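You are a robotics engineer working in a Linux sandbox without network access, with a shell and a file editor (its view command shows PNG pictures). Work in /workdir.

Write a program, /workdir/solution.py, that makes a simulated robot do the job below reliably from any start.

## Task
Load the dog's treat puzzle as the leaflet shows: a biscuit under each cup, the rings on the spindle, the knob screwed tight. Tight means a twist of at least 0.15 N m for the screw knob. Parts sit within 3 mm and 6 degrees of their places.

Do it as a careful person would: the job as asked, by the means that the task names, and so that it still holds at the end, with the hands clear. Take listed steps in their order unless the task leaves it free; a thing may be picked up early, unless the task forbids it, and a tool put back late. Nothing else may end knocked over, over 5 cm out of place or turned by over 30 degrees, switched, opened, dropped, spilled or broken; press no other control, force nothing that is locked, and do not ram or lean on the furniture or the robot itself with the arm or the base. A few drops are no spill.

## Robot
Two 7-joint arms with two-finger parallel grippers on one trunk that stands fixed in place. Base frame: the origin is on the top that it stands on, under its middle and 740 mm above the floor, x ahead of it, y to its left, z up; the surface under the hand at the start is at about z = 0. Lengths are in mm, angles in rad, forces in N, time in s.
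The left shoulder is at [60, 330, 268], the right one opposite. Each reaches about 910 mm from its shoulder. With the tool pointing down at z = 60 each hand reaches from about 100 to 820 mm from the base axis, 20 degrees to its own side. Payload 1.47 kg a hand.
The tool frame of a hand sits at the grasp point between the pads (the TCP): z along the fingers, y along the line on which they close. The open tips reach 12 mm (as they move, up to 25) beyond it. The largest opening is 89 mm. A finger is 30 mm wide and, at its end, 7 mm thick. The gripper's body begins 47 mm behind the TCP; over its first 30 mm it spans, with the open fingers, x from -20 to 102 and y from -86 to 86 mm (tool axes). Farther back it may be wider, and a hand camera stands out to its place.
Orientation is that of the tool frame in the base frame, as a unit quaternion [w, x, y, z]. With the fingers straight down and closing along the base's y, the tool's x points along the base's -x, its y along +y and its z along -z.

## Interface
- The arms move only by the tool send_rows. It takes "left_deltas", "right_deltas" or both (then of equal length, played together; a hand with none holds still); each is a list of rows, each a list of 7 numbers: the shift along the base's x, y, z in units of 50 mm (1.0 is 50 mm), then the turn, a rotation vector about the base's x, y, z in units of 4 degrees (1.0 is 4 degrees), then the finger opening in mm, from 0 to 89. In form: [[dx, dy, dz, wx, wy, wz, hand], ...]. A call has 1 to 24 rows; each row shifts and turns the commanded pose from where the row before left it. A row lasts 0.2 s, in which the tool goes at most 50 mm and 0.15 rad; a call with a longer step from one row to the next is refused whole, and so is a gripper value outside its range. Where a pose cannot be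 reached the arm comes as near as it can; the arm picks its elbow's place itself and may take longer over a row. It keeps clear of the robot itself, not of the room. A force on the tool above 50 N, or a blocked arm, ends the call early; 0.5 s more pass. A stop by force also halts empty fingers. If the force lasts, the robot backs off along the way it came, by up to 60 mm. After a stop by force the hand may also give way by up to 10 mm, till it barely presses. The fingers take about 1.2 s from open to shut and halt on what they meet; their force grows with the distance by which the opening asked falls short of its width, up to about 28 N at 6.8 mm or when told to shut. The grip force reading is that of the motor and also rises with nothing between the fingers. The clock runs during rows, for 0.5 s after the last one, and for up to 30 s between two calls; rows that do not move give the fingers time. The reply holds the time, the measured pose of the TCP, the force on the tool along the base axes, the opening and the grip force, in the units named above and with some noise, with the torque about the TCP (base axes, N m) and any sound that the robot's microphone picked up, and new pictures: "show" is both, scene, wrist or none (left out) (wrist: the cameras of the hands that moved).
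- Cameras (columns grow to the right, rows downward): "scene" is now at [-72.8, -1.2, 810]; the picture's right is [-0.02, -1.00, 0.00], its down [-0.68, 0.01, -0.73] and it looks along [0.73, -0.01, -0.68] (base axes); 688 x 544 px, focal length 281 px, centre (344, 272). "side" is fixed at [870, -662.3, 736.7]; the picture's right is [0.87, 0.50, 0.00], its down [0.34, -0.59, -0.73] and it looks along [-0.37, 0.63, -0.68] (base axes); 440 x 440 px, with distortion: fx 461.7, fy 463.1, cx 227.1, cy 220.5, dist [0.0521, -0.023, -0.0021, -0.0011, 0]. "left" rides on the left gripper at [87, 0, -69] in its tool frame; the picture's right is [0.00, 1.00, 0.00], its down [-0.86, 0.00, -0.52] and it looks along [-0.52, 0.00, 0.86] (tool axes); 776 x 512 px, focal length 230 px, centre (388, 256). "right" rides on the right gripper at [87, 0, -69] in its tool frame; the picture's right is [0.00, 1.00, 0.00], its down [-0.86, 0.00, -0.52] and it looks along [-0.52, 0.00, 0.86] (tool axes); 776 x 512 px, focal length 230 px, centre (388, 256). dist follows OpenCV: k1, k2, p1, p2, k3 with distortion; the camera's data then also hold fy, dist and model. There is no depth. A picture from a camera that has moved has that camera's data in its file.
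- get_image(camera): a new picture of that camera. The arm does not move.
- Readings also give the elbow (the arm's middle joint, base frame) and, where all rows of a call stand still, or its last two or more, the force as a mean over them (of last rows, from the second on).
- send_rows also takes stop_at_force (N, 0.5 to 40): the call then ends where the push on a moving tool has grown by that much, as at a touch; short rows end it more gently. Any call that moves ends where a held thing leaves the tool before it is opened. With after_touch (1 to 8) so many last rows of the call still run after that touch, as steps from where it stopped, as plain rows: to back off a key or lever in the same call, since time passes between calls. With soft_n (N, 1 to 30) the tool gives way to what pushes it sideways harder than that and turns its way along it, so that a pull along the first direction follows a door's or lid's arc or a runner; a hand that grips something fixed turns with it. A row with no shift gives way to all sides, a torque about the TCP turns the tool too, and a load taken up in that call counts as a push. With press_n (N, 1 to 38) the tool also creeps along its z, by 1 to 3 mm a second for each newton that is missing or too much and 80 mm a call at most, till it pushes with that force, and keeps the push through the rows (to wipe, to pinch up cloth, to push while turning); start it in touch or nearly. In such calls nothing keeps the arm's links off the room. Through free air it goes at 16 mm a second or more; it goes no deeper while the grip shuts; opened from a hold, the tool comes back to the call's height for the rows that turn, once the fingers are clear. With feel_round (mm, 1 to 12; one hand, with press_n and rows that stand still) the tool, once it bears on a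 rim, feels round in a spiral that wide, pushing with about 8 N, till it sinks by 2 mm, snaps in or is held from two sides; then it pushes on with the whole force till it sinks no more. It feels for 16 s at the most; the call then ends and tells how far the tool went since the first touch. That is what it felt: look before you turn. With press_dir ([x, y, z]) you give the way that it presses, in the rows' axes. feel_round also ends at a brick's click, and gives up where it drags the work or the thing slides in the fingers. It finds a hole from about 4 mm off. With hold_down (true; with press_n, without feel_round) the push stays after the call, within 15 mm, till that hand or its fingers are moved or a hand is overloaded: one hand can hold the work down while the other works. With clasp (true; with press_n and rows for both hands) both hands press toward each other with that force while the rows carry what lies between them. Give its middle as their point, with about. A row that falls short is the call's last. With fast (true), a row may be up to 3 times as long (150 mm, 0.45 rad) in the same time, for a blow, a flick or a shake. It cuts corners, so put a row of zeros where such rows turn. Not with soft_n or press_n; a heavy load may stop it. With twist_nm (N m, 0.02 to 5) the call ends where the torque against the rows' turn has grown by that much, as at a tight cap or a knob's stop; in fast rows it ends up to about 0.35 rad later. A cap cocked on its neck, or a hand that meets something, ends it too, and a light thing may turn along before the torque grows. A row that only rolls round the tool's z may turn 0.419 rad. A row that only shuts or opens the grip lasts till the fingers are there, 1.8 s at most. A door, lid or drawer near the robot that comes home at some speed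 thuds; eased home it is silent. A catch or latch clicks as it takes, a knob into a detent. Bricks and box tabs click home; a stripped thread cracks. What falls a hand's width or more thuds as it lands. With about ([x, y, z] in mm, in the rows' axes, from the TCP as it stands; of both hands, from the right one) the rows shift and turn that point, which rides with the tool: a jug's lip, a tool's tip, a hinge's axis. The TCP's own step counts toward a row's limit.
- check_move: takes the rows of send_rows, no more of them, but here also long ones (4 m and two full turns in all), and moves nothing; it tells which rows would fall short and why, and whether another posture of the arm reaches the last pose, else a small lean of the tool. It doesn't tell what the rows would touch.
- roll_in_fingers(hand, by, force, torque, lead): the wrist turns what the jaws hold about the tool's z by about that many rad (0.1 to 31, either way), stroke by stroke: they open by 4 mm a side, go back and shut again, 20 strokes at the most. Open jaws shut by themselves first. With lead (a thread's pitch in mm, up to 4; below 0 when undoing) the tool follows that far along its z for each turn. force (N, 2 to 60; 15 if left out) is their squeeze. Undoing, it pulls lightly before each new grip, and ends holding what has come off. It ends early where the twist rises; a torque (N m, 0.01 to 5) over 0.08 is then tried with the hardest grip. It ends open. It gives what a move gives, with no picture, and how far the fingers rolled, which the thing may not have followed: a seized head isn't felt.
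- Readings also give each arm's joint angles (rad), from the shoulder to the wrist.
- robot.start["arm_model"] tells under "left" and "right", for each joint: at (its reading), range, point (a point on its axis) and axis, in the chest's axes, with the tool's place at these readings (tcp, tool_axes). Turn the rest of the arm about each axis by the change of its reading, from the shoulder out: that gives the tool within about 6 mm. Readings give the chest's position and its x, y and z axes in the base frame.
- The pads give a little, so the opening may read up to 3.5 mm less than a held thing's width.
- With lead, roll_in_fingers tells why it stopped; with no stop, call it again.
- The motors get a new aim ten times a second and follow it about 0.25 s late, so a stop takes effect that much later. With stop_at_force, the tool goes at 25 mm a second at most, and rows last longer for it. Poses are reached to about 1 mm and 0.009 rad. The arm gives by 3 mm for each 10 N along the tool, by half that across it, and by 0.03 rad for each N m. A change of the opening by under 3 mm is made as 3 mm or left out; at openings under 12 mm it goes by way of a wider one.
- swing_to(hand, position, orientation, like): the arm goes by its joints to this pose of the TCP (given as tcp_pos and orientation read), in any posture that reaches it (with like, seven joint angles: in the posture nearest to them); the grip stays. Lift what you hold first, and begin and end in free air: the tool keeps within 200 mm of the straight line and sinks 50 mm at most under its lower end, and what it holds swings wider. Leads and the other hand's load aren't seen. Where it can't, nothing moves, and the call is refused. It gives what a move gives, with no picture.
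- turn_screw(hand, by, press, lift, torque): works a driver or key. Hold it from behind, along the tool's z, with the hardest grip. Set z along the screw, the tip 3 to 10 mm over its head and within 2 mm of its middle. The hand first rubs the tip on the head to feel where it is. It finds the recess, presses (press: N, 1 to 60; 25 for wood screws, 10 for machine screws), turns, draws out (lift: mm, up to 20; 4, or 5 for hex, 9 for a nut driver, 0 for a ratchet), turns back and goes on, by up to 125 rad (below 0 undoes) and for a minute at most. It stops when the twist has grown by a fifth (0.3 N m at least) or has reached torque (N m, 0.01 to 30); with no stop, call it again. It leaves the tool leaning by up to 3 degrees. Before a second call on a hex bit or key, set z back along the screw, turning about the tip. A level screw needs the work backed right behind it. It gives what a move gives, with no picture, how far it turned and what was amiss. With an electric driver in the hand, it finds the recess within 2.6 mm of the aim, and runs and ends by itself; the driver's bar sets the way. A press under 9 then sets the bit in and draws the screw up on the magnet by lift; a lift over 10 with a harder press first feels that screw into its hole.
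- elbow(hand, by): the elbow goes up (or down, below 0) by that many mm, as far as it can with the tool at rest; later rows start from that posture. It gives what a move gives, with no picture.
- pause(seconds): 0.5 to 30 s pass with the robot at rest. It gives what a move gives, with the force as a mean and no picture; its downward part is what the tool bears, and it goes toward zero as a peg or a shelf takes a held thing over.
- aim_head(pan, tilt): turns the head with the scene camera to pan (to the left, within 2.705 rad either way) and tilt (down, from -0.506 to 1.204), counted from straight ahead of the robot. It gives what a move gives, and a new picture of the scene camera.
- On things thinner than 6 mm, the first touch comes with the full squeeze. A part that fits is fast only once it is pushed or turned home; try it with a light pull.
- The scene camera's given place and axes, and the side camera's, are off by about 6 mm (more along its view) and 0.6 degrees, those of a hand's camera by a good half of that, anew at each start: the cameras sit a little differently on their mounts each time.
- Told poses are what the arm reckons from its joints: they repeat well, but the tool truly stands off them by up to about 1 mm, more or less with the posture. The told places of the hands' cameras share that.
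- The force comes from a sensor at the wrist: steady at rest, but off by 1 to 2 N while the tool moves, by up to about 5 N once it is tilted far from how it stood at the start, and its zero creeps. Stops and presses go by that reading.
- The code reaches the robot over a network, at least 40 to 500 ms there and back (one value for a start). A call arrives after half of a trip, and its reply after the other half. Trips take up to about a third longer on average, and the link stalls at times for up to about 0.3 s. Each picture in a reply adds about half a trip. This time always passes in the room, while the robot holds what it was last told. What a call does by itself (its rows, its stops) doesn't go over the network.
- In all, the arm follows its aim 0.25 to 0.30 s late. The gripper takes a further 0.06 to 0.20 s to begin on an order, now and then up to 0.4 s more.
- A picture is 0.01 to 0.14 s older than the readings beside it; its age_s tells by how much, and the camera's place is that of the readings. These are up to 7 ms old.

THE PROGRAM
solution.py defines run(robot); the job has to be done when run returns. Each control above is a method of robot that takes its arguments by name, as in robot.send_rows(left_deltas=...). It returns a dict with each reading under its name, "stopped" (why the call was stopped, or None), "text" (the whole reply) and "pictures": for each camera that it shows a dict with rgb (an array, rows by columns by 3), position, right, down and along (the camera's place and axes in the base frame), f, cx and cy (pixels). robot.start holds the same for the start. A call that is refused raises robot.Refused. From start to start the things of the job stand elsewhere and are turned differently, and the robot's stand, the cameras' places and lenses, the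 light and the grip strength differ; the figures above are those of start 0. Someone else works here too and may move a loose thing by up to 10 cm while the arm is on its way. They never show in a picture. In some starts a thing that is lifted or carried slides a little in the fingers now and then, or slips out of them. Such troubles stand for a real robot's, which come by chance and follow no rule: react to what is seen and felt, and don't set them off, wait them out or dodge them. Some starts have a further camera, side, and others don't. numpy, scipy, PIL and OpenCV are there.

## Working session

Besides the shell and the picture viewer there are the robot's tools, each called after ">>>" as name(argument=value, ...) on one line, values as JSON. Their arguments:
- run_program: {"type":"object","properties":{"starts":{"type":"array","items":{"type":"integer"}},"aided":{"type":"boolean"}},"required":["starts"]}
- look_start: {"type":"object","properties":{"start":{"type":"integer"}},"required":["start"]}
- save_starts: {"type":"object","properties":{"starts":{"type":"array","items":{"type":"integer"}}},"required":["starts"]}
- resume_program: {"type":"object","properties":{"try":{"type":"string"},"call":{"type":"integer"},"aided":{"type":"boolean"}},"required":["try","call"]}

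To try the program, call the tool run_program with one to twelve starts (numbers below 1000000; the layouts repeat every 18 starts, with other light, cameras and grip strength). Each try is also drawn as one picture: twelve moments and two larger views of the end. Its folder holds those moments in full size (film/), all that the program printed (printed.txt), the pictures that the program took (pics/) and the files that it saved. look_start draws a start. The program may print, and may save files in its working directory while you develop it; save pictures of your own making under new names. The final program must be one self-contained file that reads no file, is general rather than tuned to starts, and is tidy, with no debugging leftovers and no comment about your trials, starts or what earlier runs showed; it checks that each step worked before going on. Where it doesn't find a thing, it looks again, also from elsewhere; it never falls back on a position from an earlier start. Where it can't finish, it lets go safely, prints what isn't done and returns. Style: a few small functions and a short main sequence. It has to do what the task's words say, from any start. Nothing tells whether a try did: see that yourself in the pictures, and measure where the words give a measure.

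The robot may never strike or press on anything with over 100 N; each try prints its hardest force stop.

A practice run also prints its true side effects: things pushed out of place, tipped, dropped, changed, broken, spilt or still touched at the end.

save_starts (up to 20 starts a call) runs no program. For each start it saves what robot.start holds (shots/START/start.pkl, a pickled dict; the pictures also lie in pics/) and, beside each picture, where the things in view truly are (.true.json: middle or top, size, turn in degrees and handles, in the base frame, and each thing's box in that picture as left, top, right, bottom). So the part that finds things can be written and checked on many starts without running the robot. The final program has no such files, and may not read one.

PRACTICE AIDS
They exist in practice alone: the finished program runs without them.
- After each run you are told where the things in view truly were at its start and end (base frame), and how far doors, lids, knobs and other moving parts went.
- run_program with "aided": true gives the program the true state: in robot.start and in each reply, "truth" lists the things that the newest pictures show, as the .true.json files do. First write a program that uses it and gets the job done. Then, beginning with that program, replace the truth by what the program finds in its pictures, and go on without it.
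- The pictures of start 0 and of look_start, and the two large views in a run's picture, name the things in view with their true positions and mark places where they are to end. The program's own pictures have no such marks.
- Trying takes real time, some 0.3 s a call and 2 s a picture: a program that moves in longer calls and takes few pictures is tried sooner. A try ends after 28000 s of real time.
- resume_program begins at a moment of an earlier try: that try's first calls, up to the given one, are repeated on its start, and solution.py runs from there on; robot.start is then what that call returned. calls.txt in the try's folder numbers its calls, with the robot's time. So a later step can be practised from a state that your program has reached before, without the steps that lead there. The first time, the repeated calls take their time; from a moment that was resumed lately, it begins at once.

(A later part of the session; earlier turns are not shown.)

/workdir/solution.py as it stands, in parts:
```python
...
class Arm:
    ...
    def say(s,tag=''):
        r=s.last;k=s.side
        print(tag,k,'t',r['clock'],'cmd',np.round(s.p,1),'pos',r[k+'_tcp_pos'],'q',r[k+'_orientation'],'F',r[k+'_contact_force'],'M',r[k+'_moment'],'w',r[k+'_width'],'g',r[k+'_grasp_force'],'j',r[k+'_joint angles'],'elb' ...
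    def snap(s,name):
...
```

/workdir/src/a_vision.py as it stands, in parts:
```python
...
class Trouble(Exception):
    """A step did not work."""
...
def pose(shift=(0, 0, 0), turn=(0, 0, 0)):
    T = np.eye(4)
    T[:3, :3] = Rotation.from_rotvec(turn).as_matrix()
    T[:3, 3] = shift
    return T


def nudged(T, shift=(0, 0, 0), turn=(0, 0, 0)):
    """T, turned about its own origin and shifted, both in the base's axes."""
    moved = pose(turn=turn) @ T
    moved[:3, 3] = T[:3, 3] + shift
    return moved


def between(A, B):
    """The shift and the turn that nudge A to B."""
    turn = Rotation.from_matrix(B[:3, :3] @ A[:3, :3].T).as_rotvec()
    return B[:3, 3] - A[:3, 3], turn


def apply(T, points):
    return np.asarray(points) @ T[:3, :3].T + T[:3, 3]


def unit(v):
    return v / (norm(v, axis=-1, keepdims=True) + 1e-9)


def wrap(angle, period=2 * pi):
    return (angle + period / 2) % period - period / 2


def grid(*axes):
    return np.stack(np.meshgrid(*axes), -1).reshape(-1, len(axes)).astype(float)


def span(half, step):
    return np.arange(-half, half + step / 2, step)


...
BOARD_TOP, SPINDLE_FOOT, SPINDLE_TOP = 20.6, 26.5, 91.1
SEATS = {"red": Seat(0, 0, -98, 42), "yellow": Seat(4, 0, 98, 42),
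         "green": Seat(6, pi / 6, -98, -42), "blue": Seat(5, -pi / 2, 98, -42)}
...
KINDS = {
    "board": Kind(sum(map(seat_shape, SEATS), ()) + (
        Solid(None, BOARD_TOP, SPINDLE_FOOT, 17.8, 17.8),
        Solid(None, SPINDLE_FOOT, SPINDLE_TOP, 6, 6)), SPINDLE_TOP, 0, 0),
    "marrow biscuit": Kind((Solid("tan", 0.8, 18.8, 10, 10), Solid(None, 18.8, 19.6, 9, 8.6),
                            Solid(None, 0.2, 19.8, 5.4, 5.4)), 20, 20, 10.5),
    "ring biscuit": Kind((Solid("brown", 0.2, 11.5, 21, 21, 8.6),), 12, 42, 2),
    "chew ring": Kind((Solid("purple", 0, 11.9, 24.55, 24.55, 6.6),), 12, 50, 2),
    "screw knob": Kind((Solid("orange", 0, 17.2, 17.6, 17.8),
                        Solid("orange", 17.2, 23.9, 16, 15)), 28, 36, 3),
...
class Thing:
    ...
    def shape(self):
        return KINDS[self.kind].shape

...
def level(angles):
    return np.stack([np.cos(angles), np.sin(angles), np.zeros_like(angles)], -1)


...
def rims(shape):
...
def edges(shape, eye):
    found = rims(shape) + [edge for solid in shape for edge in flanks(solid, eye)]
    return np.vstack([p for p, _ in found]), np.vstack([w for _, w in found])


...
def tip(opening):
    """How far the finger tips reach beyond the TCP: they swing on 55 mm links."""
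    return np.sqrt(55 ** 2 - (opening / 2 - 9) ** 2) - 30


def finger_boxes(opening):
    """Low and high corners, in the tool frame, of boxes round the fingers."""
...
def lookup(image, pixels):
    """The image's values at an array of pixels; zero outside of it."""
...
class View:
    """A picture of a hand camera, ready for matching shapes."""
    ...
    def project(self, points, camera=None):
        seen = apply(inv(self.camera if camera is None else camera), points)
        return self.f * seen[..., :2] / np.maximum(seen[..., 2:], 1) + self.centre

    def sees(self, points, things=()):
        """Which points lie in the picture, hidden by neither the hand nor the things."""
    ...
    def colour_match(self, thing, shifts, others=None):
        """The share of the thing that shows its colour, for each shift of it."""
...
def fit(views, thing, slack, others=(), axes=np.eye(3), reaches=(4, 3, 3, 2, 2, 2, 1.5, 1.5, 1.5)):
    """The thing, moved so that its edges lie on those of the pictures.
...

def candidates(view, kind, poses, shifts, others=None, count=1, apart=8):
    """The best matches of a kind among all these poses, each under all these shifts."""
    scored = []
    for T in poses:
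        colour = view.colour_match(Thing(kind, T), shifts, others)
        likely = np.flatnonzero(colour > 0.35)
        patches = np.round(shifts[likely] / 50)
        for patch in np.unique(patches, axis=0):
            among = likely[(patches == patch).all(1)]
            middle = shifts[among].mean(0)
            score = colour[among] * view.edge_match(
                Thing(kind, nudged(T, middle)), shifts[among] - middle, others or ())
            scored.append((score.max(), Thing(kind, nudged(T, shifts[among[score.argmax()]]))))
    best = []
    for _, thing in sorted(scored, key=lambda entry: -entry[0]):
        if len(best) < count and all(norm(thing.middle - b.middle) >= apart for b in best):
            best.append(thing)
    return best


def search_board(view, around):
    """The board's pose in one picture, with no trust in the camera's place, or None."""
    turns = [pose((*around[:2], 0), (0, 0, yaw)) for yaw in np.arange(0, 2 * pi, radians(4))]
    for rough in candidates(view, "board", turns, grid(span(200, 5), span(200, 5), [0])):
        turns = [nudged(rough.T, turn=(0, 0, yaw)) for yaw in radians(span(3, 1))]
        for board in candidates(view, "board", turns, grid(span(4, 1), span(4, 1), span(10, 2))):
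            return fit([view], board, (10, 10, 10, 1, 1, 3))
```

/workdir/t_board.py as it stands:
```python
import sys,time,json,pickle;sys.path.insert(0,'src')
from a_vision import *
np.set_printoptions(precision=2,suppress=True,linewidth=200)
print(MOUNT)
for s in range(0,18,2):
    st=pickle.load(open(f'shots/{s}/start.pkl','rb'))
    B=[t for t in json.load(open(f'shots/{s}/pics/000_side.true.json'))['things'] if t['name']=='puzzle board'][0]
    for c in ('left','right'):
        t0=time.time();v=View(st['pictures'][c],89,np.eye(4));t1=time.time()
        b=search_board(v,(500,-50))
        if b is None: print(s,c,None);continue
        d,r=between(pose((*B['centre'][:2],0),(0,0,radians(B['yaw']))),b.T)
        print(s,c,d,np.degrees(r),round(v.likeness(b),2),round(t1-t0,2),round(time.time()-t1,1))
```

```bash
cd /workdir; python3 - <<'E'
s=open('src/a_vision.py').read()
s=s.replace('''    scored = []
    for T in poses:
        colour = view.colour_match(Thing(kind, T), shifts, others)
        likely = np.flatnonzero(colour > 0.35)
''','''    colours = [view.colour_match(Thing(kind, T), shifts) for T in poses]
    least = max(0.1, 0.6 * np.max(colours))
    scored = []
    for T, colour in zip(poses, colours):
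        likely = np.flatnonzero(colour > least)
''').replace("others=None, count=1","others=(), count=1").replace("others or ())","others)")
open('src/a_vision.py','w').write(s)
E
cat > src/b_hand.py <<'E'


# ---------------------------------------------------------------- the hands

DOWN = pose(turn=(0, pi, 0))
CLEAR = 108             # what is higher than this passes over everything on the top
NEAREST = 370           # a searching hand keeps this far out, away from the leaflet


def tool_pose(position, yaw, pitch=0):
    """Fingers down; at yaw 0 the camera is on the robot's side, and pitch leans them its way."""
    return pose(position, (0, 0, yaw)) @ DOWN @ pose(turn=(0, pitch, 0))


class Hand:
    def __init__(self, robot, side):
        self.robot, self.side = robot, side
        self.sign = 1 if side == "left" else -1
        self.shoulder = np.array([60, 330 * self.sign, 268])
        self.camera_error = np.eye(4)
        self.opening = 89
        self.held = None        # the held thing, with its pose in the tool frame
        self.offset = 0         # from the told TCP to the one that the camera's place implies
        self.read(robot.start)
        told = View(robot.start["pictures"][side], self.opening, self.camera_error).tool
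        self.offset, self.tool = told[:3, 3] - self.tool[:3, 3], told

    def read(self, reply):
        w, x, y, z = reply[f"{self.side}_orientation"]
        self.tool = pose(np.add(reply[f"{self.side}_tcp_pos"], self.offset),
                         Rotation.from_quat((x, y, z, w)).as_rotvec())
        self.width = reply[f"{self.side}_width"]
        self.reply = reply
        return reply

    def send(self, steps, **options):
        """Plays (shift, turn) steps; tells whether they were stopped."""
        rows = [np.r_[np.divide(shift, 50), np.degrees(turn) / 4, self.opening].tolist()
                for shift, turn in steps]
        for first in range(0, len(rows), 24):
            deltas = {f"{self.side}_deltas": rows[first:first + 24]}
            if self.read(self.robot.send_rows(**deltas, **options))["stopped"]:
                log('   stop', self.reply['stopped'][:90], self.tool[:3, 3], self.reply[self.side + '_contact_force'])  #DEV
                return True
        return False

    def rest(self, rows=1, **options):
        return self.send([(np.zeros(3), np.zeros(3))] * rows, **options)

    def look(self):
        self.rest(show="wrist")
        view = View(self.reply["pictures"][self.side], self.width, self.camera_error)
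        self.tool = view.tool
        view.n = dev_record(self)  #DEV
        return view

    def set_opening(self, opening):
        self.opening = float(np.clip(opening, 0, 89))
        self.rest()

    def yaw(self, tool):
        """The tool's yaw, counted within the range of this hand's wrist."""
        middle = self.sign * radians(155)
        return middle + wrap(np.arctan2(-tool[0, 1], tool[1, 1]) - middle)

    def reaches(self, tool):
        """Whether the arm gets there with a bent elbow and the wrist well within its range."""
        axis = tool[:3, 2]
        flange = tool[:3, 3] - 247 * axis
        inward = self.shoulder - flange
        wrist = flange + 76 * unit(inward - (inward @ axis) * axis)
        return (200 < norm(wrist - self.shoulder) < 600
                and radians(55) < self.sign * self.yaw(tool) < radians(255))

    def steps(self, start, goal, stride):
        swing = self.yaw(goal) - self.yaw(start)
        shift, lean = between(start, nudged(goal, turn=(0, 0, -swing)))
        count = int(max(norm(shift) / stride, (abs(swing) + norm(lean)) / 0.14)) + 1
        way = [nudged(nudged(start, k * shift, k * lean), turn=(0, 0, k * swing))
               for k in np.linspace(0, 1, count + 1)]
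        return [between(a, b) for a, b in zip(way, way[1:])]

    def move(self, *goals):
        way = zip((self.tool, *goals), goals)
        if self.send([step for start, goal in way for step in self.steps(start, goal, 40)]):
            raise Trouble(f"the {self.side} arm was stopped: {self.reply['stopped']}")

    def feel(self, goal, force=4):
        """Goes slowly to the goal or to a touch; tells how far short it stayed."""
        self.send(self.steps(self.tool, goal, 4), stop_at_force=force)
        return norm(between(self.tool, goal)[0])

    def carried(self, tool=None):
        return Thing(self.held.kind, (self.tool if tool is None else tool) @ self.held.T)

    def raised(self, tool):
        """The pose, lifted till the fingers and their load pass over everything."""
        points = [apply(tool, [(x, 0, 25) for x in (-15, 15)])]
        if self.held:
            points += [apply(self.carried(tool).T, p) for p, _ in rims(self.held.shape)]
        return nudged(tool, (0, 0, max(0, CLEAR - np.vstack(points)[:, 2].min())))

    def travel(self, goal):
        """Up, and across to above the goal."""
        self.move(self.raised(self.tool), self.raised(goal))

    def outward(self, point):
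        """The yaw that puts the camera on the side away from the shoulder."""
        x, y = point[:2] - self.shoulder[:2]
        return self.sign * np.clip(pi + self.sign * np.arctan2(y, x), radians(110), radians(200))

    def look_down_on(self, point, height):
        yaw = self.outward(np.asarray(point, float))
        x, y, _ = point + 60 * level(np.array(yaw))
        self.travel(tool_pose((max(x, NEAREST), y, height), yaw))
        return self.look()

    def park(self):
        goal = tool_pose((430, 400 * self.sign, 230), self.sign * radians(160))
        if norm(between(self.tool, goal)[0]) > 5:
            self.travel(goal)

    def grips(self):
        return -5 < self.width - KINDS[self.held.kind].width < 4

    def let_go(self):
        """Opens a little and rises."""
        self.set_opening(max(self.width, self.opening) + 12)
        self.held = None
        self.move(self.raised(self.tool))


def calibrate(hand, around):
    """Finds the board, and from several views of it the camera's true place on the hand."""
    landmarks = grid((-98, 98), (-42, 42), (BOARD_TOP, 60))
    sightings = []
    for yaw, height in ((70, 190), (130, 135), (190, 190), (240, 135)):
        hand.travel(tool_pose((*around[:2], height), hand.sign * radians(yaw)))
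        view = hand.look()
        board = search_board(view, around)
        log('calib', view.n, board and (board.T[:3, 3], view.likeness(board)))  #DEV
        if board and view.likeness(board) > 0.4:
            around = board.T[:3, 3]
            sightings.append((view, board, view.project(apply(board.T, landmarks))))
    if len(sightings) < 3:
        raise Trouble("the puzzle board is not to be seen")

    def unpack(x):
        return pose(x[:3], x[3:6]), pose((x[6], x[7], 0), (0, 0, x[8]))

    def misfit(x):
        error, T = unpack(x)
        return np.concatenate([x[:3] / 6, x[3:6] / 0.012] + [
            (view.project(apply(T, landmarks), view.told @ error) - pixels).ravel()
            for view, _, pixels in sightings])

    T = sightings[-1][1].T
    guess = np.r_[np.zeros(6), T[:2, 3], np.arctan2(T[1, 0], T[0, 0])]
    solved = least_squares(misfit, guess, x_scale="jac", loss="soft_l1", f_scale=0.5)
    hand.camera_error, T = unpack(solved.x)
    log('calibrated', solved.x[:3], np.degrees(solved.x[3:6]), 'board', solved.x[6:8], np.degrees(solved.x[8]), 'rms', solved.fun[6:].reshape(len(sightings), -1).std(1))  #DEV
    if np.abs(solved.fun[6:]).mean() > 1:
        raise Trouble("the views of the puzzle board disagree")
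    return Thing("board", T)
E
cat > src/c_task.py <<'E'


# ---------------------------------------------------------------- the work top

# place: the foot of the part in the board's frame; mouth: the height where it enters.
Step = namedtuple("Step", "kind place mouth")
LEAFLET = (
    [Step("marrow biscuit", (s.x, s.y, BOARD_TOP), BOARD_TOP + 5) for s in SEATS.values()]
    + [Step(f"{c} cup", (s.x, s.y, BOARD_TOP), BOARD_TOP + 8) for c, s in SEATS.items()]
    + [Step(kind, (0, 0, SPINDLE_FOOT + 12 * n), SPINDLE_TOP) for n, kind in enumerate(
        ("ring biscuit", "chew ring", "ring biscuit", "chew ring", "screw knob"))])
LOOKOUTS = ((500, 300, 0), (500, -350, 0), (500, 80, 0), (500, -130, 0))
SURE = 0.42             # the likeness from which a thing counts as seen


def symmetry(kind):
    """The turn after which a part looks the same, or 0 for a round one."""
    sides = KINDS[kind].shape[0].sides
    return 2 * pi / sides if sides else 0


def resting_poses(kind):
    yaws = np.arange(0, symmetry(kind), radians(9)) if symmetry(kind) else [0]
    return [pose(turn=(0, 0, yaw)) for yaw in yaws]


class Bench:
    """What is known of the things on the top, and the two hands that work there."""

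    def __init__(self, robot):
        self.left, self.right = Hand(robot, "left"), Hand(robot, "right")
        self.board = None
        self.loose = []
        self.done = []

    def use(self, hand):
        (self.left if hand is self.right else self.right).park()
        return hand

    def nearer(self, point):
        return self.use(self.left if point[1] > -20 else self.right)

    def fixed(self):
        """The board, and the parts that are in their places on it."""
        return [self.board] + [Thing(s.kind, self.board.T @ pose(s.place)) for s in self.done]

    def floor(self, points):
        """The height of what lies under these points: the board, else a tray or the top."""
        on_board = (np.abs(apply(inv(self.board.T), points)[..., :2]) < (150, 85)).all(-1)
        return np.where(on_board, BOARD_TOP, 2)

    def track_board(self, view, others=()):
        """Brings the board's pose up to date from a picture of it."""
        others = [*self.fixed()[1:], *others]
        slack = (3, 3, 0.7, 0.15, 0.15, 2)
        start = Thing("board", pose((*self.board.T[:2, 3], 0), (0, 0, np.arctan2(self.board.T[1, 0], self.board.T[0, 0]))))
        board = fit([view], start, slack, others)
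        log('   board', view.n, board.T[:3, 3], np.degrees(between(start.T, board.T)[1]), 'like', view.likeness(board, others))  #DEV
        if view.likeness(board, others) < SURE:
            board = search_board(view, start.T[:3, 3])
            if not board or view.likeness(board) < SURE:
                raise Trouble("the puzzle board is not where it was")
        self.board = board

    def detect(self, view, kind, around, radius):
        """The loose parts of a kind that a picture shows near a point, the surest first."""
        spots = grid(span(radius, 3), span(radius, 3), [0]) + (*around[:2], 0)
        spots[:, 2] = self.floor(spots)
        fixed, found = self.fixed(), []
        for rough in candidates(view, kind, resting_poses(kind), spots, fixed, 8, 18):
            part = fit([view], rough, (3, 3, 2, 0.1, 0.1, 6), fixed)
            likeness = view.likeness(part, fixed)
            if likeness > 0.25: log('   cand', view.n, kind, part.T[:3, 3], likeness)  #DEV
            if likeness > SURE and all(norm(part.middle - t.middle) > 16 for t in fixed):
                found.append((likeness, part))
        found.sort(key=lambda entry: -entry[0])
        parts = []
        for _, part in found:
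            if all(norm(part.middle - p.middle) > 12 for p in parts):
                parts.append(part)
        return parts

    def note(self, part):
        self.forget(part)
        self.loose.append(part)

    def forget(self, part):
        self.loose = [t for t in self.loose if norm(t.middle - part.middle) > 15]

    def survey(self, lookout, kinds):
        view = self.nearer(lookout).look_down_on(lookout, 200)
        for kind in kinds:
            for part in self.detect(view, kind, lookout, 210):
                self.note(part)

    def find(self, kind):
        """A loose part of this kind, freshly seen from close above, and that view."""
        for lookout in (None, *LOOKOUTS):
            if lookout:
                self.survey(lookout, [kind])
            for known in [t for t in self.loose if t.kind == kind]:
                view = self.nearer(known.middle).look_down_on(known.middle, 135)
                self.forget(known)
                for part in self.detect(view, kind, known.middle, 45):
                    if norm(part.middle - known.middle) < 45:
                        self.note(part)
                        return part, view
        raise Trouble(f"no {kind} is to be seen")

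    def obstacles(self, part):
        """Points on everything but this part."""
        points = [apply(self.board.T, grid(span(150, 6), span(84, 6), [BOARD_TOP - 1]))]
        for thing in self.fixed() + self.loose:
            if thing is not part:
                points.append(apply(thing.T, edges(thing.shape, np.array([1e3, 0, 0]))[0]))
        return np.vstack(points)


# ---------------------------------------------------------------- picking

def grasp_pose(part, yaw, pitch):
    kind = KINDS[part.kind]
    tips = tool_pose(apply(part.T, (0, 0, kind.hold + 5 * abs(np.sin(pitch)))), yaw, pitch)
    return tips @ pose((0, 0, -tip(kind.width)))


def clearance(tool, opening, points):
    """How far the open hand stays from the points on its way down."""
    boxes = [*finger_boxes(opening), np.array([(-20, -86, -200), (102, 86, -47)])]
    local = apply(inv(tool), points[norm(points[:, :2] - tool[:2, 3], axis=1) < 200])
    gaps = [norm(np.maximum(np.maximum(low - local, local - high), 0), axis=1) for low, high in boxes]
    return np.min(gaps, initial=50)


def clutter(view, part, tool, opening):
    """How much of an edge, such as a tray's rim, shows where the fingers go down."""
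    beside = np.arange(KINDS[part.kind].width / 2 + 4, opening / 2 + 12, 1.5)
    points = apply(tool, grid(span(17, 2), np.r_[beside, -beside], [tip(opening) - 6]))
    pixels = view.project(points[view.sees(points, [part])])
    slope = np.hypot(norm(lookup(view.gx, pixels), axis=1), norm(lookup(view.gy, pixels), axis=1))
    return np.clip(slope - 0.4, 0, 1).sum() / (len(pixels) + 1)


def goal_poses(bench, step):
    """The poses of a part in its place that are as good as each other."""
    yaws = np.arange(0, 2 * pi - 1e-6, symmetry(step.kind) or radians(15))
    return [bench.board.T @ pose(step.place, (0, 0, yaw)) for yaw in yaws]


def plan(bench, step, part, view):
    """The hand, the grasp's yaw and pitch, and the tool's pose at the part's place."""
    opening = KINDS[part.kind].width + 14
    obstacles, goals, plans = bench.obstacles(part), goal_poses(bench, step), []
    for yaw in radians(np.arange(0, 360, 10)):
        for pitch in radians((0, 10, 20, 28)):
            grasp = grasp_pose(part, yaw, pitch)
            hands = [hand for hand in (bench.left, bench.right) if hand.reaches(grasp)]
            if not hands:
                continue
            gap = clearance(grasp, opening, obstacles)
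            cost = 4 * pitch + max(0, 6 - gap) + 8 * clutter(view, part, grasp, opening)
            for hand in hands:
                for goal in goals:
                    tool = goal @ inv(part.T) @ grasp
                    if hand.reaches(tool):
                        awkward = sum(wrap(hand.yaw(T) - hand.outward(T[:3, 3])) ** 2 for T in (grasp, tool))
                        far = hand.sign * part.middle[1] < -20
                        plans.append((cost + 0.3 * awkward + 0.5 * far, hand, yaw, pitch, goal, gap))
    if not plans:
        raise Trouble(f"the {part.kind} is out of reach")
    best = min(plans, key=lambda entry: entry[0])
    log('  plan', best[0], best[1].side, np.degrees(best[2:4]), 'gap', best[5])  #DEV
    return best[1:5]


def pick(bench, hand, part, above, yaw, pitch):
    hand.opening = KINDS[part.kind].width + 14
    ready = nudged(grasp_pose(part, yaw, pitch), (0, 0, 26))
    hand.travel(ready)
    if hand.feel(ready) > 3:
        raise Trouble(f"something is in the way of the {part.kind}")
    view = hand.look()
    others = [t for t in bench.fixed() + bench.loose if t is not part]
    seen = fit([above, view], part, (3, 3, 3, 0.1, 0.1, 6), others)
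    log('  pre', view.n, seen.T[:3, 3], between(part.T, seen.T)[0], 'like', view.likeness(seen, others))  #DEV
    if view.likeness(seen, others) < SURE:
        raise Trouble(f"the {part.kind} is not where it was")
    grasp = grasp_pose(seen, yaw, pitch)
    hand.move(nudged(grasp, (0, 0, 24)))
    if hand.feel(grasp) > 2.5:
        raise Trouble(f"the fingers met something beside the {part.kind}")
    hand.set_opening(0)
    hand.held = Thing(part.kind, inv(hand.tool) @ seen.T)
    hand.held.T[1, 3] = 0
    log('  grip', hand.width, hand.held.T[:3, 3], hand.reply[hand.side + '_contact_force'])  #DEV
    if not hand.grips():
        hand.let_go()
        raise Trouble(f"the fingers missed the {part.kind}")
    bench.forget(part)


# ---------------------------------------------------------------- placing

def watch_held(hand, view):
    """Brings the pose of the held part up to date from a picture."""
    if not hand.grips():
        raise Trouble(f"the {hand.held.kind} has slipped out")
    axes, expected = view.tool[:3, :3], hand.carried()
    near = fit([view], expected, (1, 0.5, 0.3, 0.5, 0.7, 2), axes=axes)
    poses = [nudged(expected.T, turn=axes[:, 1] * a) for a in radians(span(24, 4))]
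    shifts = grid(span(14, 1), [0], span(14, 1)) @ axes.T
    found = [fit([view], rough, (3, 0.5, 3, 0.5, 5, 3), axes=axes)
             for rough in candidates(view, expected.kind, poses, shifts)]
    for t in [near] + found: d, r = between(expected.T, t.T); log('   held', view.n, d @ axes, np.degrees(r @ axes), 'like', view.likeness(t))  #DEV
    for slid in found:
        if view.likeness(slid) > view.likeness(near) + 0.06:
            near = slid
    hand.held.T = inv(view.tool) @ near.T


def seating_pose(bench, hand, step):
    """The tool's pose that puts the held part in its place, with the least turn."""
    part = hand.carried()
    upright = nudged(part.T, turn=np.cross(part.T[:3, 2], (0, 0, 1)))
    if symmetry(step.kind):
        spin = min((between(upright, goal)[1] for goal in goal_poses(bench, step)), key=norm)
        upright = nudged(upright, turn=(0, 0, spin[2]))
    upright[:3, 3] = apply(bench.board.T, step.place)
    return upright @ inv(hand.held.T)


def line_up(bench, hand, step):
    """Brings the held part to just above its place, by sight; gives the pose to end at."""
    lift = (0, 0, step.mouth - step.place[2] + 4)
    for _ in range(5):
        view = hand.look()
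        watch_held(hand, view)
        bench.track_board(view, [hand.carried()])
        seated = seating_pose(bench, hand, step)
        hover = nudged(seated, lift)
        shift, turn = between(hand.tool, hover)
        log('   off', shift, np.degrees(turn))  #DEV
        if norm(shift[:2]) < 0.35 and abs(shift[2]) < 2 and norm(turn) < radians(0.8):
            break
        if shift[2] < -3:
            hand.move(nudged(hover, (0, 0, -shift[2])))
            hand.feel(hover)
        else:
            hand.move(hover)
    return seated


def insert(bench, hand, step):
    for attempt in range(3):
        seated = line_up(bench, hand, step)
        hand.feel(nudged(seated, (0, 0, -2)))
        gap = hand.tool[2, 3] - seated[2, 3]
        log('  insert gap', gap, between(hand.tool, seated)[0], hand.reply[hand.side + '_contact_force'], hand.width)  #DEV
        if gap < max(2.5, step.mouth - step.place[2] - 4):
            return
        hand.move(nudged(hand.tool, (0, 0, 4)))
    raise Trouble(f"the {step.kind} does not go in")


def in_place(bench, hand, step):
    view = hand.look()
    expected = Thing(step.kind, bench.board.T @ pose(step.place))
    bench.track_board(view, [expected])
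    expected = Thing(step.kind, bench.board.T @ pose(step.place))
    others = [t for t in bench.fixed() if not (t.kind == "marrow biscuit" and "cup" in step.kind)]
    part = fit([view], expected, (2, 2, 1, 2, 2, 3), others)
    shift, turn = between(expected.T, part.T)
    log('  check', view.n, shift, np.degrees(turn), 'like', view.likeness(part, others))  #DEV
    return True


def load(bench, step):
    part, view = bench.find(step.kind)
    hand, yaw, pitch, goal = plan(bench, step, part, view)
    pick(bench, bench.use(hand), part, view, yaw, pitch)
    hand.travel(goal @ inv(hand.held.T))
    if step.kind == "screw knob":
        return dev_knob(bench, hand, step)  #DEV
    insert(bench, hand, step)
    hand.let_go()
    if not in_place(bench, hand, step):
        raise Trouble(f"the {step.kind} does not sit right")


def run(robot):
    bench = Bench(robot)
    bench.left.park()
    bench.board = calibrate(bench.use(bench.left), (500, -50))
    bench.survey(LOOKOUTS[0], [kind for kind in KINDS if kind != "board" and "biscuit" not in kind])
    calibrate(bench.use(bench.right), bench.board.T[:3, 3])
    bench.survey(LOOKOUTS[1], ["marrow biscuit", "ring biscuit"])
    for step in LEAFLET:
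        for attempt in range(3):
            log('STEP', step.kind, step.place, attempt, 't', bench.left.reply['clock'], bench.right.reply['clock'])  #DEV
            try:
                load(bench, step)
                bench.done.append(step)
                break
            except Trouble as trouble:
                print('TROUBLE', trouble)
                for hand in (bench.left, bench.right):
                    dev_truth(hand)  #DEV
                    if hand.held:
                        hand.let_go()
        else:
            return
E
cat > src/d_dev.py <<'E'


import pickle, os
np.set_printoptions(precision=2, suppress=True, linewidth=200)
_n = [0]
def fmt(x):
    if isinstance(x, (tuple, list)): return '(' + ' '.join(fmt(y) for y in x) + ')'
    if isinstance(x, np.ndarray): return '[' + ' '.join(f'{y:.2f}' for y in x.ravel()) + ']'
    return f'{x:.2f}' if isinstance(x, (float, np.floating)) else str(x)
def log(*a): print(*[fmt(x) for x in a], flush=True)
def dev_record(hand):
    _n[0] += 1
    r = dict(hand.reply); r['pictures'] = {k: {**p, 'rgb': cv2.imencode('.png', p['rgb'])[1]} for k, p in r['pictures'].items()}
    pickle.dump(dict(reply=r, side=hand.side, err=hand.camera_error, held=hand.held and (hand.held.kind, hand.held.T)), open(f'v{_n[0]:03d}.pkl', 'wb'))
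    return f'v{_n[0]}'
def dev_truth(hand):
    if 'truth' in hand.reply:
        for t in hand.robot.get_image(camera=hand.side)['truth']:
            if t['tilt']: log('   TRUTH', t['name'], t['centre'], t['yaw'], t['tilt'])
def dev_knob(bench, hand, step):
    seated = line_up(bench, hand, step)
    hand.feel(seated)
    log('knob gap', hand.tool[2, 3] - seated[2, 3])
    def state():
        hand.look()
        log([(t['name'], t['centre'], t['yaw'], t['tilt']) for t in hand.reply.get('truth', []) if t['name'] in ('screw knob', 'puzzle board')])
    state()
    for i in range(8):
        r = hand.read(hand.robot.roll_in_fingers(hand=hand.side, by=6.28, force=15, torque=0.2, lead=2.5))
        log(hand.tool[:3, 3], r['left_moment'], r['left_width'], r['text'].split('head pan')[1].split('\n')[1:])
        hand.opening = r['left_width']
        state()
    hand.let_go()
E
cat > build.py <<'E'
import sys,re
final=len(sys.argv)>1 and sys.argv[1]=='final'
s=''.join(open(f'/workdir/src/{f}.py').read() for f in ['a_vision','b_hand','c_task']+([] if final else ['d_dev']))
if final: s=''.join(l for l in s.splitlines(True) if not l.rstrip().endswith('#DEV'))
open('/workdir/solution.py','w').write(s)
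compile(s,'solution.py','exec')
E
python3 build.py; python3 t_board.py | tail -18 | cut -c1-80
```

```text
0 left [ 1.04  0.27 -2.55] [ 0.06 -0.46  0.14] 0.27 0.17 3.1
0 right [ 0.69  0.47 -3.56] [-0.41 -0.02 -0.1 ] 0.35 0.15 4.2
2 left [0.94 1.29 0.13] [ 0.35  0.14 -0.42] 0.7 0.16 2.1
2 right [ 8.79  3.81 -7.25] [-0.13 -0.39  0.05] 0.62 0.16 2.3
4 left [ 2.96 -2.19 -8.45] [-0.06  0.66  0.08] 0.26 0.15 2.3
4 right [ 3.64 -4.18  4.62] [-0.05 -0.44 -0.19] 0.39 0.15 2.0
6 left [ 0.68  0.35 -2.51] [-0.07  0.46 -0.63] 0.44 0.16 2.3
6 right [-1.9   2.75  4.37] [-0.16 -0.36 -0.13] 0.55 0.15 2.1
8 left [ 3.62  1.24 -3.39] [-0.49 -0.28  0.21] 0.42 0.16 2.2
8 right [-6.13  0.25  2.33] [-0.4  -0.58  0.07] 0.29 0.15 4.7
10 left [ 0.88 -5.09 -1.55] [-0.02  0.42 -0.2 ] 0.3 0.15 2.7
10 right [ 2.97 -0.05 -8.93] [ 0.05  0.08 -0.06] 0.64 0.16 2.0
12 left [-0.73  4.31 -1.58] [0.06 0.   0.21] 0.75 0.15 2.1
12 right [ 3.01 -3.02 -4.14] [-1.12 -0.2  -0.11] 0.35 0.16 4.1
14 left [-1.81  2.21 -4.62] [-0.35  0.37  0.39] 0.53 0.15 2.1
14 right [1.74 4.39 1.66] [-0.92  0.43  0.09] 0.58 0.15 2.2
16 left [6.11 0.81 1.97] [ 0.59  0.23 -0.07] 0.58 0.15 2.0
16 right [-2.41 -7.6  -5.18] [-0.69 -0.37 -0.07] 0.46 0.15 3.2
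```

>>> run_program(starts=[2], aided=true)

```text
start 2: the program ran to its end; ended at 971 s after 428 calls; force stops 0; side effects: none; picture: runs/006_start2/film.png
truly, at the start (base frame, mm): puzzle board middle [458.0, -55.0, 46.0], turned 96.0 degrees; marrow biscuit middle [497.0, -429.0, 14.0], turned 92.0 degrees; red puzzle cup middle [450.0, 174.0, 28.0], turned 90.0 degrees; marrow biscuit middle [495.0, -379.0, 14.0], turned 92.0 degrees; yellow puzzle cup middle [450.0, 239.0, 28.0], turned 110.0 degrees; marrow biscuit middle [493.0, -329.0, 14.0], turned 92.0 degrees; green puzzle cup middle [450.0, 304.0, 28.0], turned 75.0 degrees; marrow biscuit middle [491.0, -279.0, 14.0], turned 92.0 degrees; blue puzzle cup middle [448.0, 368.0, 28.0], turned 115.0 degrees; ring biscuit middle [423.0, -397.0, 10.0], turned 92.0 degrees; chew ring middle [526.0, 184.0, 10.0], turned 90.0 degrees; ring biscuit middle [420.0, -317.0, 10.0], turned 92.0 degrees; chew ring middle [526.0, 266.0, 10.0], turned 90.0 degrees; screw knob middle [526.0, 352.0, 18.0], turned 90.0 degrees; treat tray middle [454.0, -356.0, 7.0], turned 92.0 degrees; parts tray middle [490.0, 272.0, 7.0], turned 90.0 degrees
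truly, at the end (base frame, mm): puzzle board middle [459.0, -54.0, 46.0], turned 93.0 degrees; marrow biscuit middle [412.0, 42.0, 31.0], turned -160.0 degrees; red puzzle cup middle [421.0, -154.0, 45.0], turned 48.0 degrees; marrow biscuit middle [497.0, 47.0, 31.0], turned 140.0 degrees; yellow puzzle cup middle [412.0, 42.0, 45.0], turned 93.0 degrees; marrow biscuit middle [506.0, -149.0, 31.0], turned 110.0 degrees; green puzzle cup middle [505.0, -150.0, 45.0], turned 34.0 degrees; marrow biscuit middle [422.0, -154.0, 31.0], turned 125.0 degrees; blue puzzle cup middle [494.0, 46.0, 45.0], turned 93.0 degrees; ring biscuit middle [457.0, -55.0, 45.0], turned 121.0 degrees; chew ring middle [459.0, -54.0, 69.0], turned 126.0 degrees; ring biscuit middle [459.0, -53.0, 57.0], turned 87.0 degrees; chew ring middle [459.0, -53.0, 33.0], turned 46.0 degrees; screw knob middle [459.0, -54.0, 89.0], turned 25.0 degrees; treat tray middle [454.0, -356.0, 7.0], turned 92.0 degrees; leaflet middle [190.0, 3.0, 133.0], turned 89.0 degrees
ew knob (0 0 74.50) 0 t 687.20 723.70
   cand v131 screw knob [525.90 352.32 3.25] 0.60
  plan 0.01 left [190.00 0.00] gap 50.00
  pre v132 [525.84 352.64 3.62] [-0.06 0.32 0.37] like 0.62
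  grip 35.20 [0.19 0.00 27.53] (-0.80 -1.10 1.30)
   held v133 [-0.06 -0.21 0.04] [0.00 -0.06 -0.00] like 0.60
   held v133 [-6.47 -0.15 11.81] [-0.08 7.54 0.28] like 0.55
   board v133 [457.87 -53.80 0.16] [0.06 0.01 -0.49] like 0.81
   off [-0.65 -0.16 -12.53] [-0.26 -0.19 -0.00]
   held v134 [-0.00 0.06 0.04] [-0.06 0.03 0.00] like 0.61
   held v134 [-2.47 0.03 4.62] [-0.06 2.98 0.10] like 0.63
   board v134 [458.50 -53.49 0.06] [0.07 -0.01 0.03] like 0.83
   off [0.16 0.13 -0.31] [0.30 0.31 0.00]
   stop stopped in row 5 (left hand): the force on the tool changed by as much as was asked; the c [458.16 -53.33 112.25] (-0.80 -0.70 1.30)
knob gap 10.08
((puzzle board (458.00 -55.00 46.00) 96.00 0) (screw knob (458.00 -55.00 99.00) 36.00 0))
[458.06 -53.93 111.85] (0.11 -0.16 0.01) 53.20 (fingers rolled: 6.283 strokes: 3)
((puzzle board (458.00 -55.00 46.00) 96.00 0) (screw knob (458.00 -55.00 98.00) 34.00 0))
[457.86 -53.63 110.25] (0.11 -0.16 0.01) 52.00 (fingers rolled: 6.283 strokes: 3)
((puzzle board (458.00 -55.00 46.00) 96.00 0) (screw knob (458.00 -55.00 96.00) 33.00 0))
[457.86 -53.73 109.15] (0.17 -0.17 0.02) 52.00 (fingers rolled: 6.283 strokes: 3)
((puzzle board (458.00 -55.00 46.00) 96.00 0) (screw knob (458.00 -55.00 94.00) 33.00 0))
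[458.16 -54.13 107.95] (0.16 -0.19 0.02) 52.00 (fingers rolled: 6.283 strokes: 3)
((puzzle board (458.00 -55.00 46.00) 96.00 0) (screw knob (458.00 -55.00 92.00) 32.00 0))
[457.96 -54.03 106.85] (0.15 -0.18 0.02) 52.00 (fingers rolled: 6.283 strokes: 3)
((puzzle board (458.00 -55.00 46.00) 96.00 0) (screw knob (458.00 -55.00 91.00) 32.00 0))
[457.46 -54.13 104.75] (0.16 -0.19 0.02) 52.00 (fingers rolled: 5.445 strokes: 4 stopped: the twist at the wrist rose to the torque asked for)
((puzzle board (458.00 -55.00 46.00) 96.00 0) (screw knob (458.00 -55.00 89.00) 32.00 0))
[457.46 -53.93 104.55] (0.22 -0.17 0.02) 52.00 (fingers rolled: 0.017 strokes: 2 stopped: the twist at the wrist rose to the torque asked for)
((puzzle board (458.00 -55.00 46.00) 96.00 0) (screw knob (458.00 -55.00 89.00) 27.00 0))
[456.76 -53.23 104.25] (0.16 -0.18 0.02) 52.00 (fingers rolled: 0.017 strokes: 2 stopped: the twist at the wrist rose to the torque asked for)
((puzzle board (459.00 -54.00 46.00) 93.00 0) (screw knob (459.00 -54.00 89.00) 25.00 0))
```

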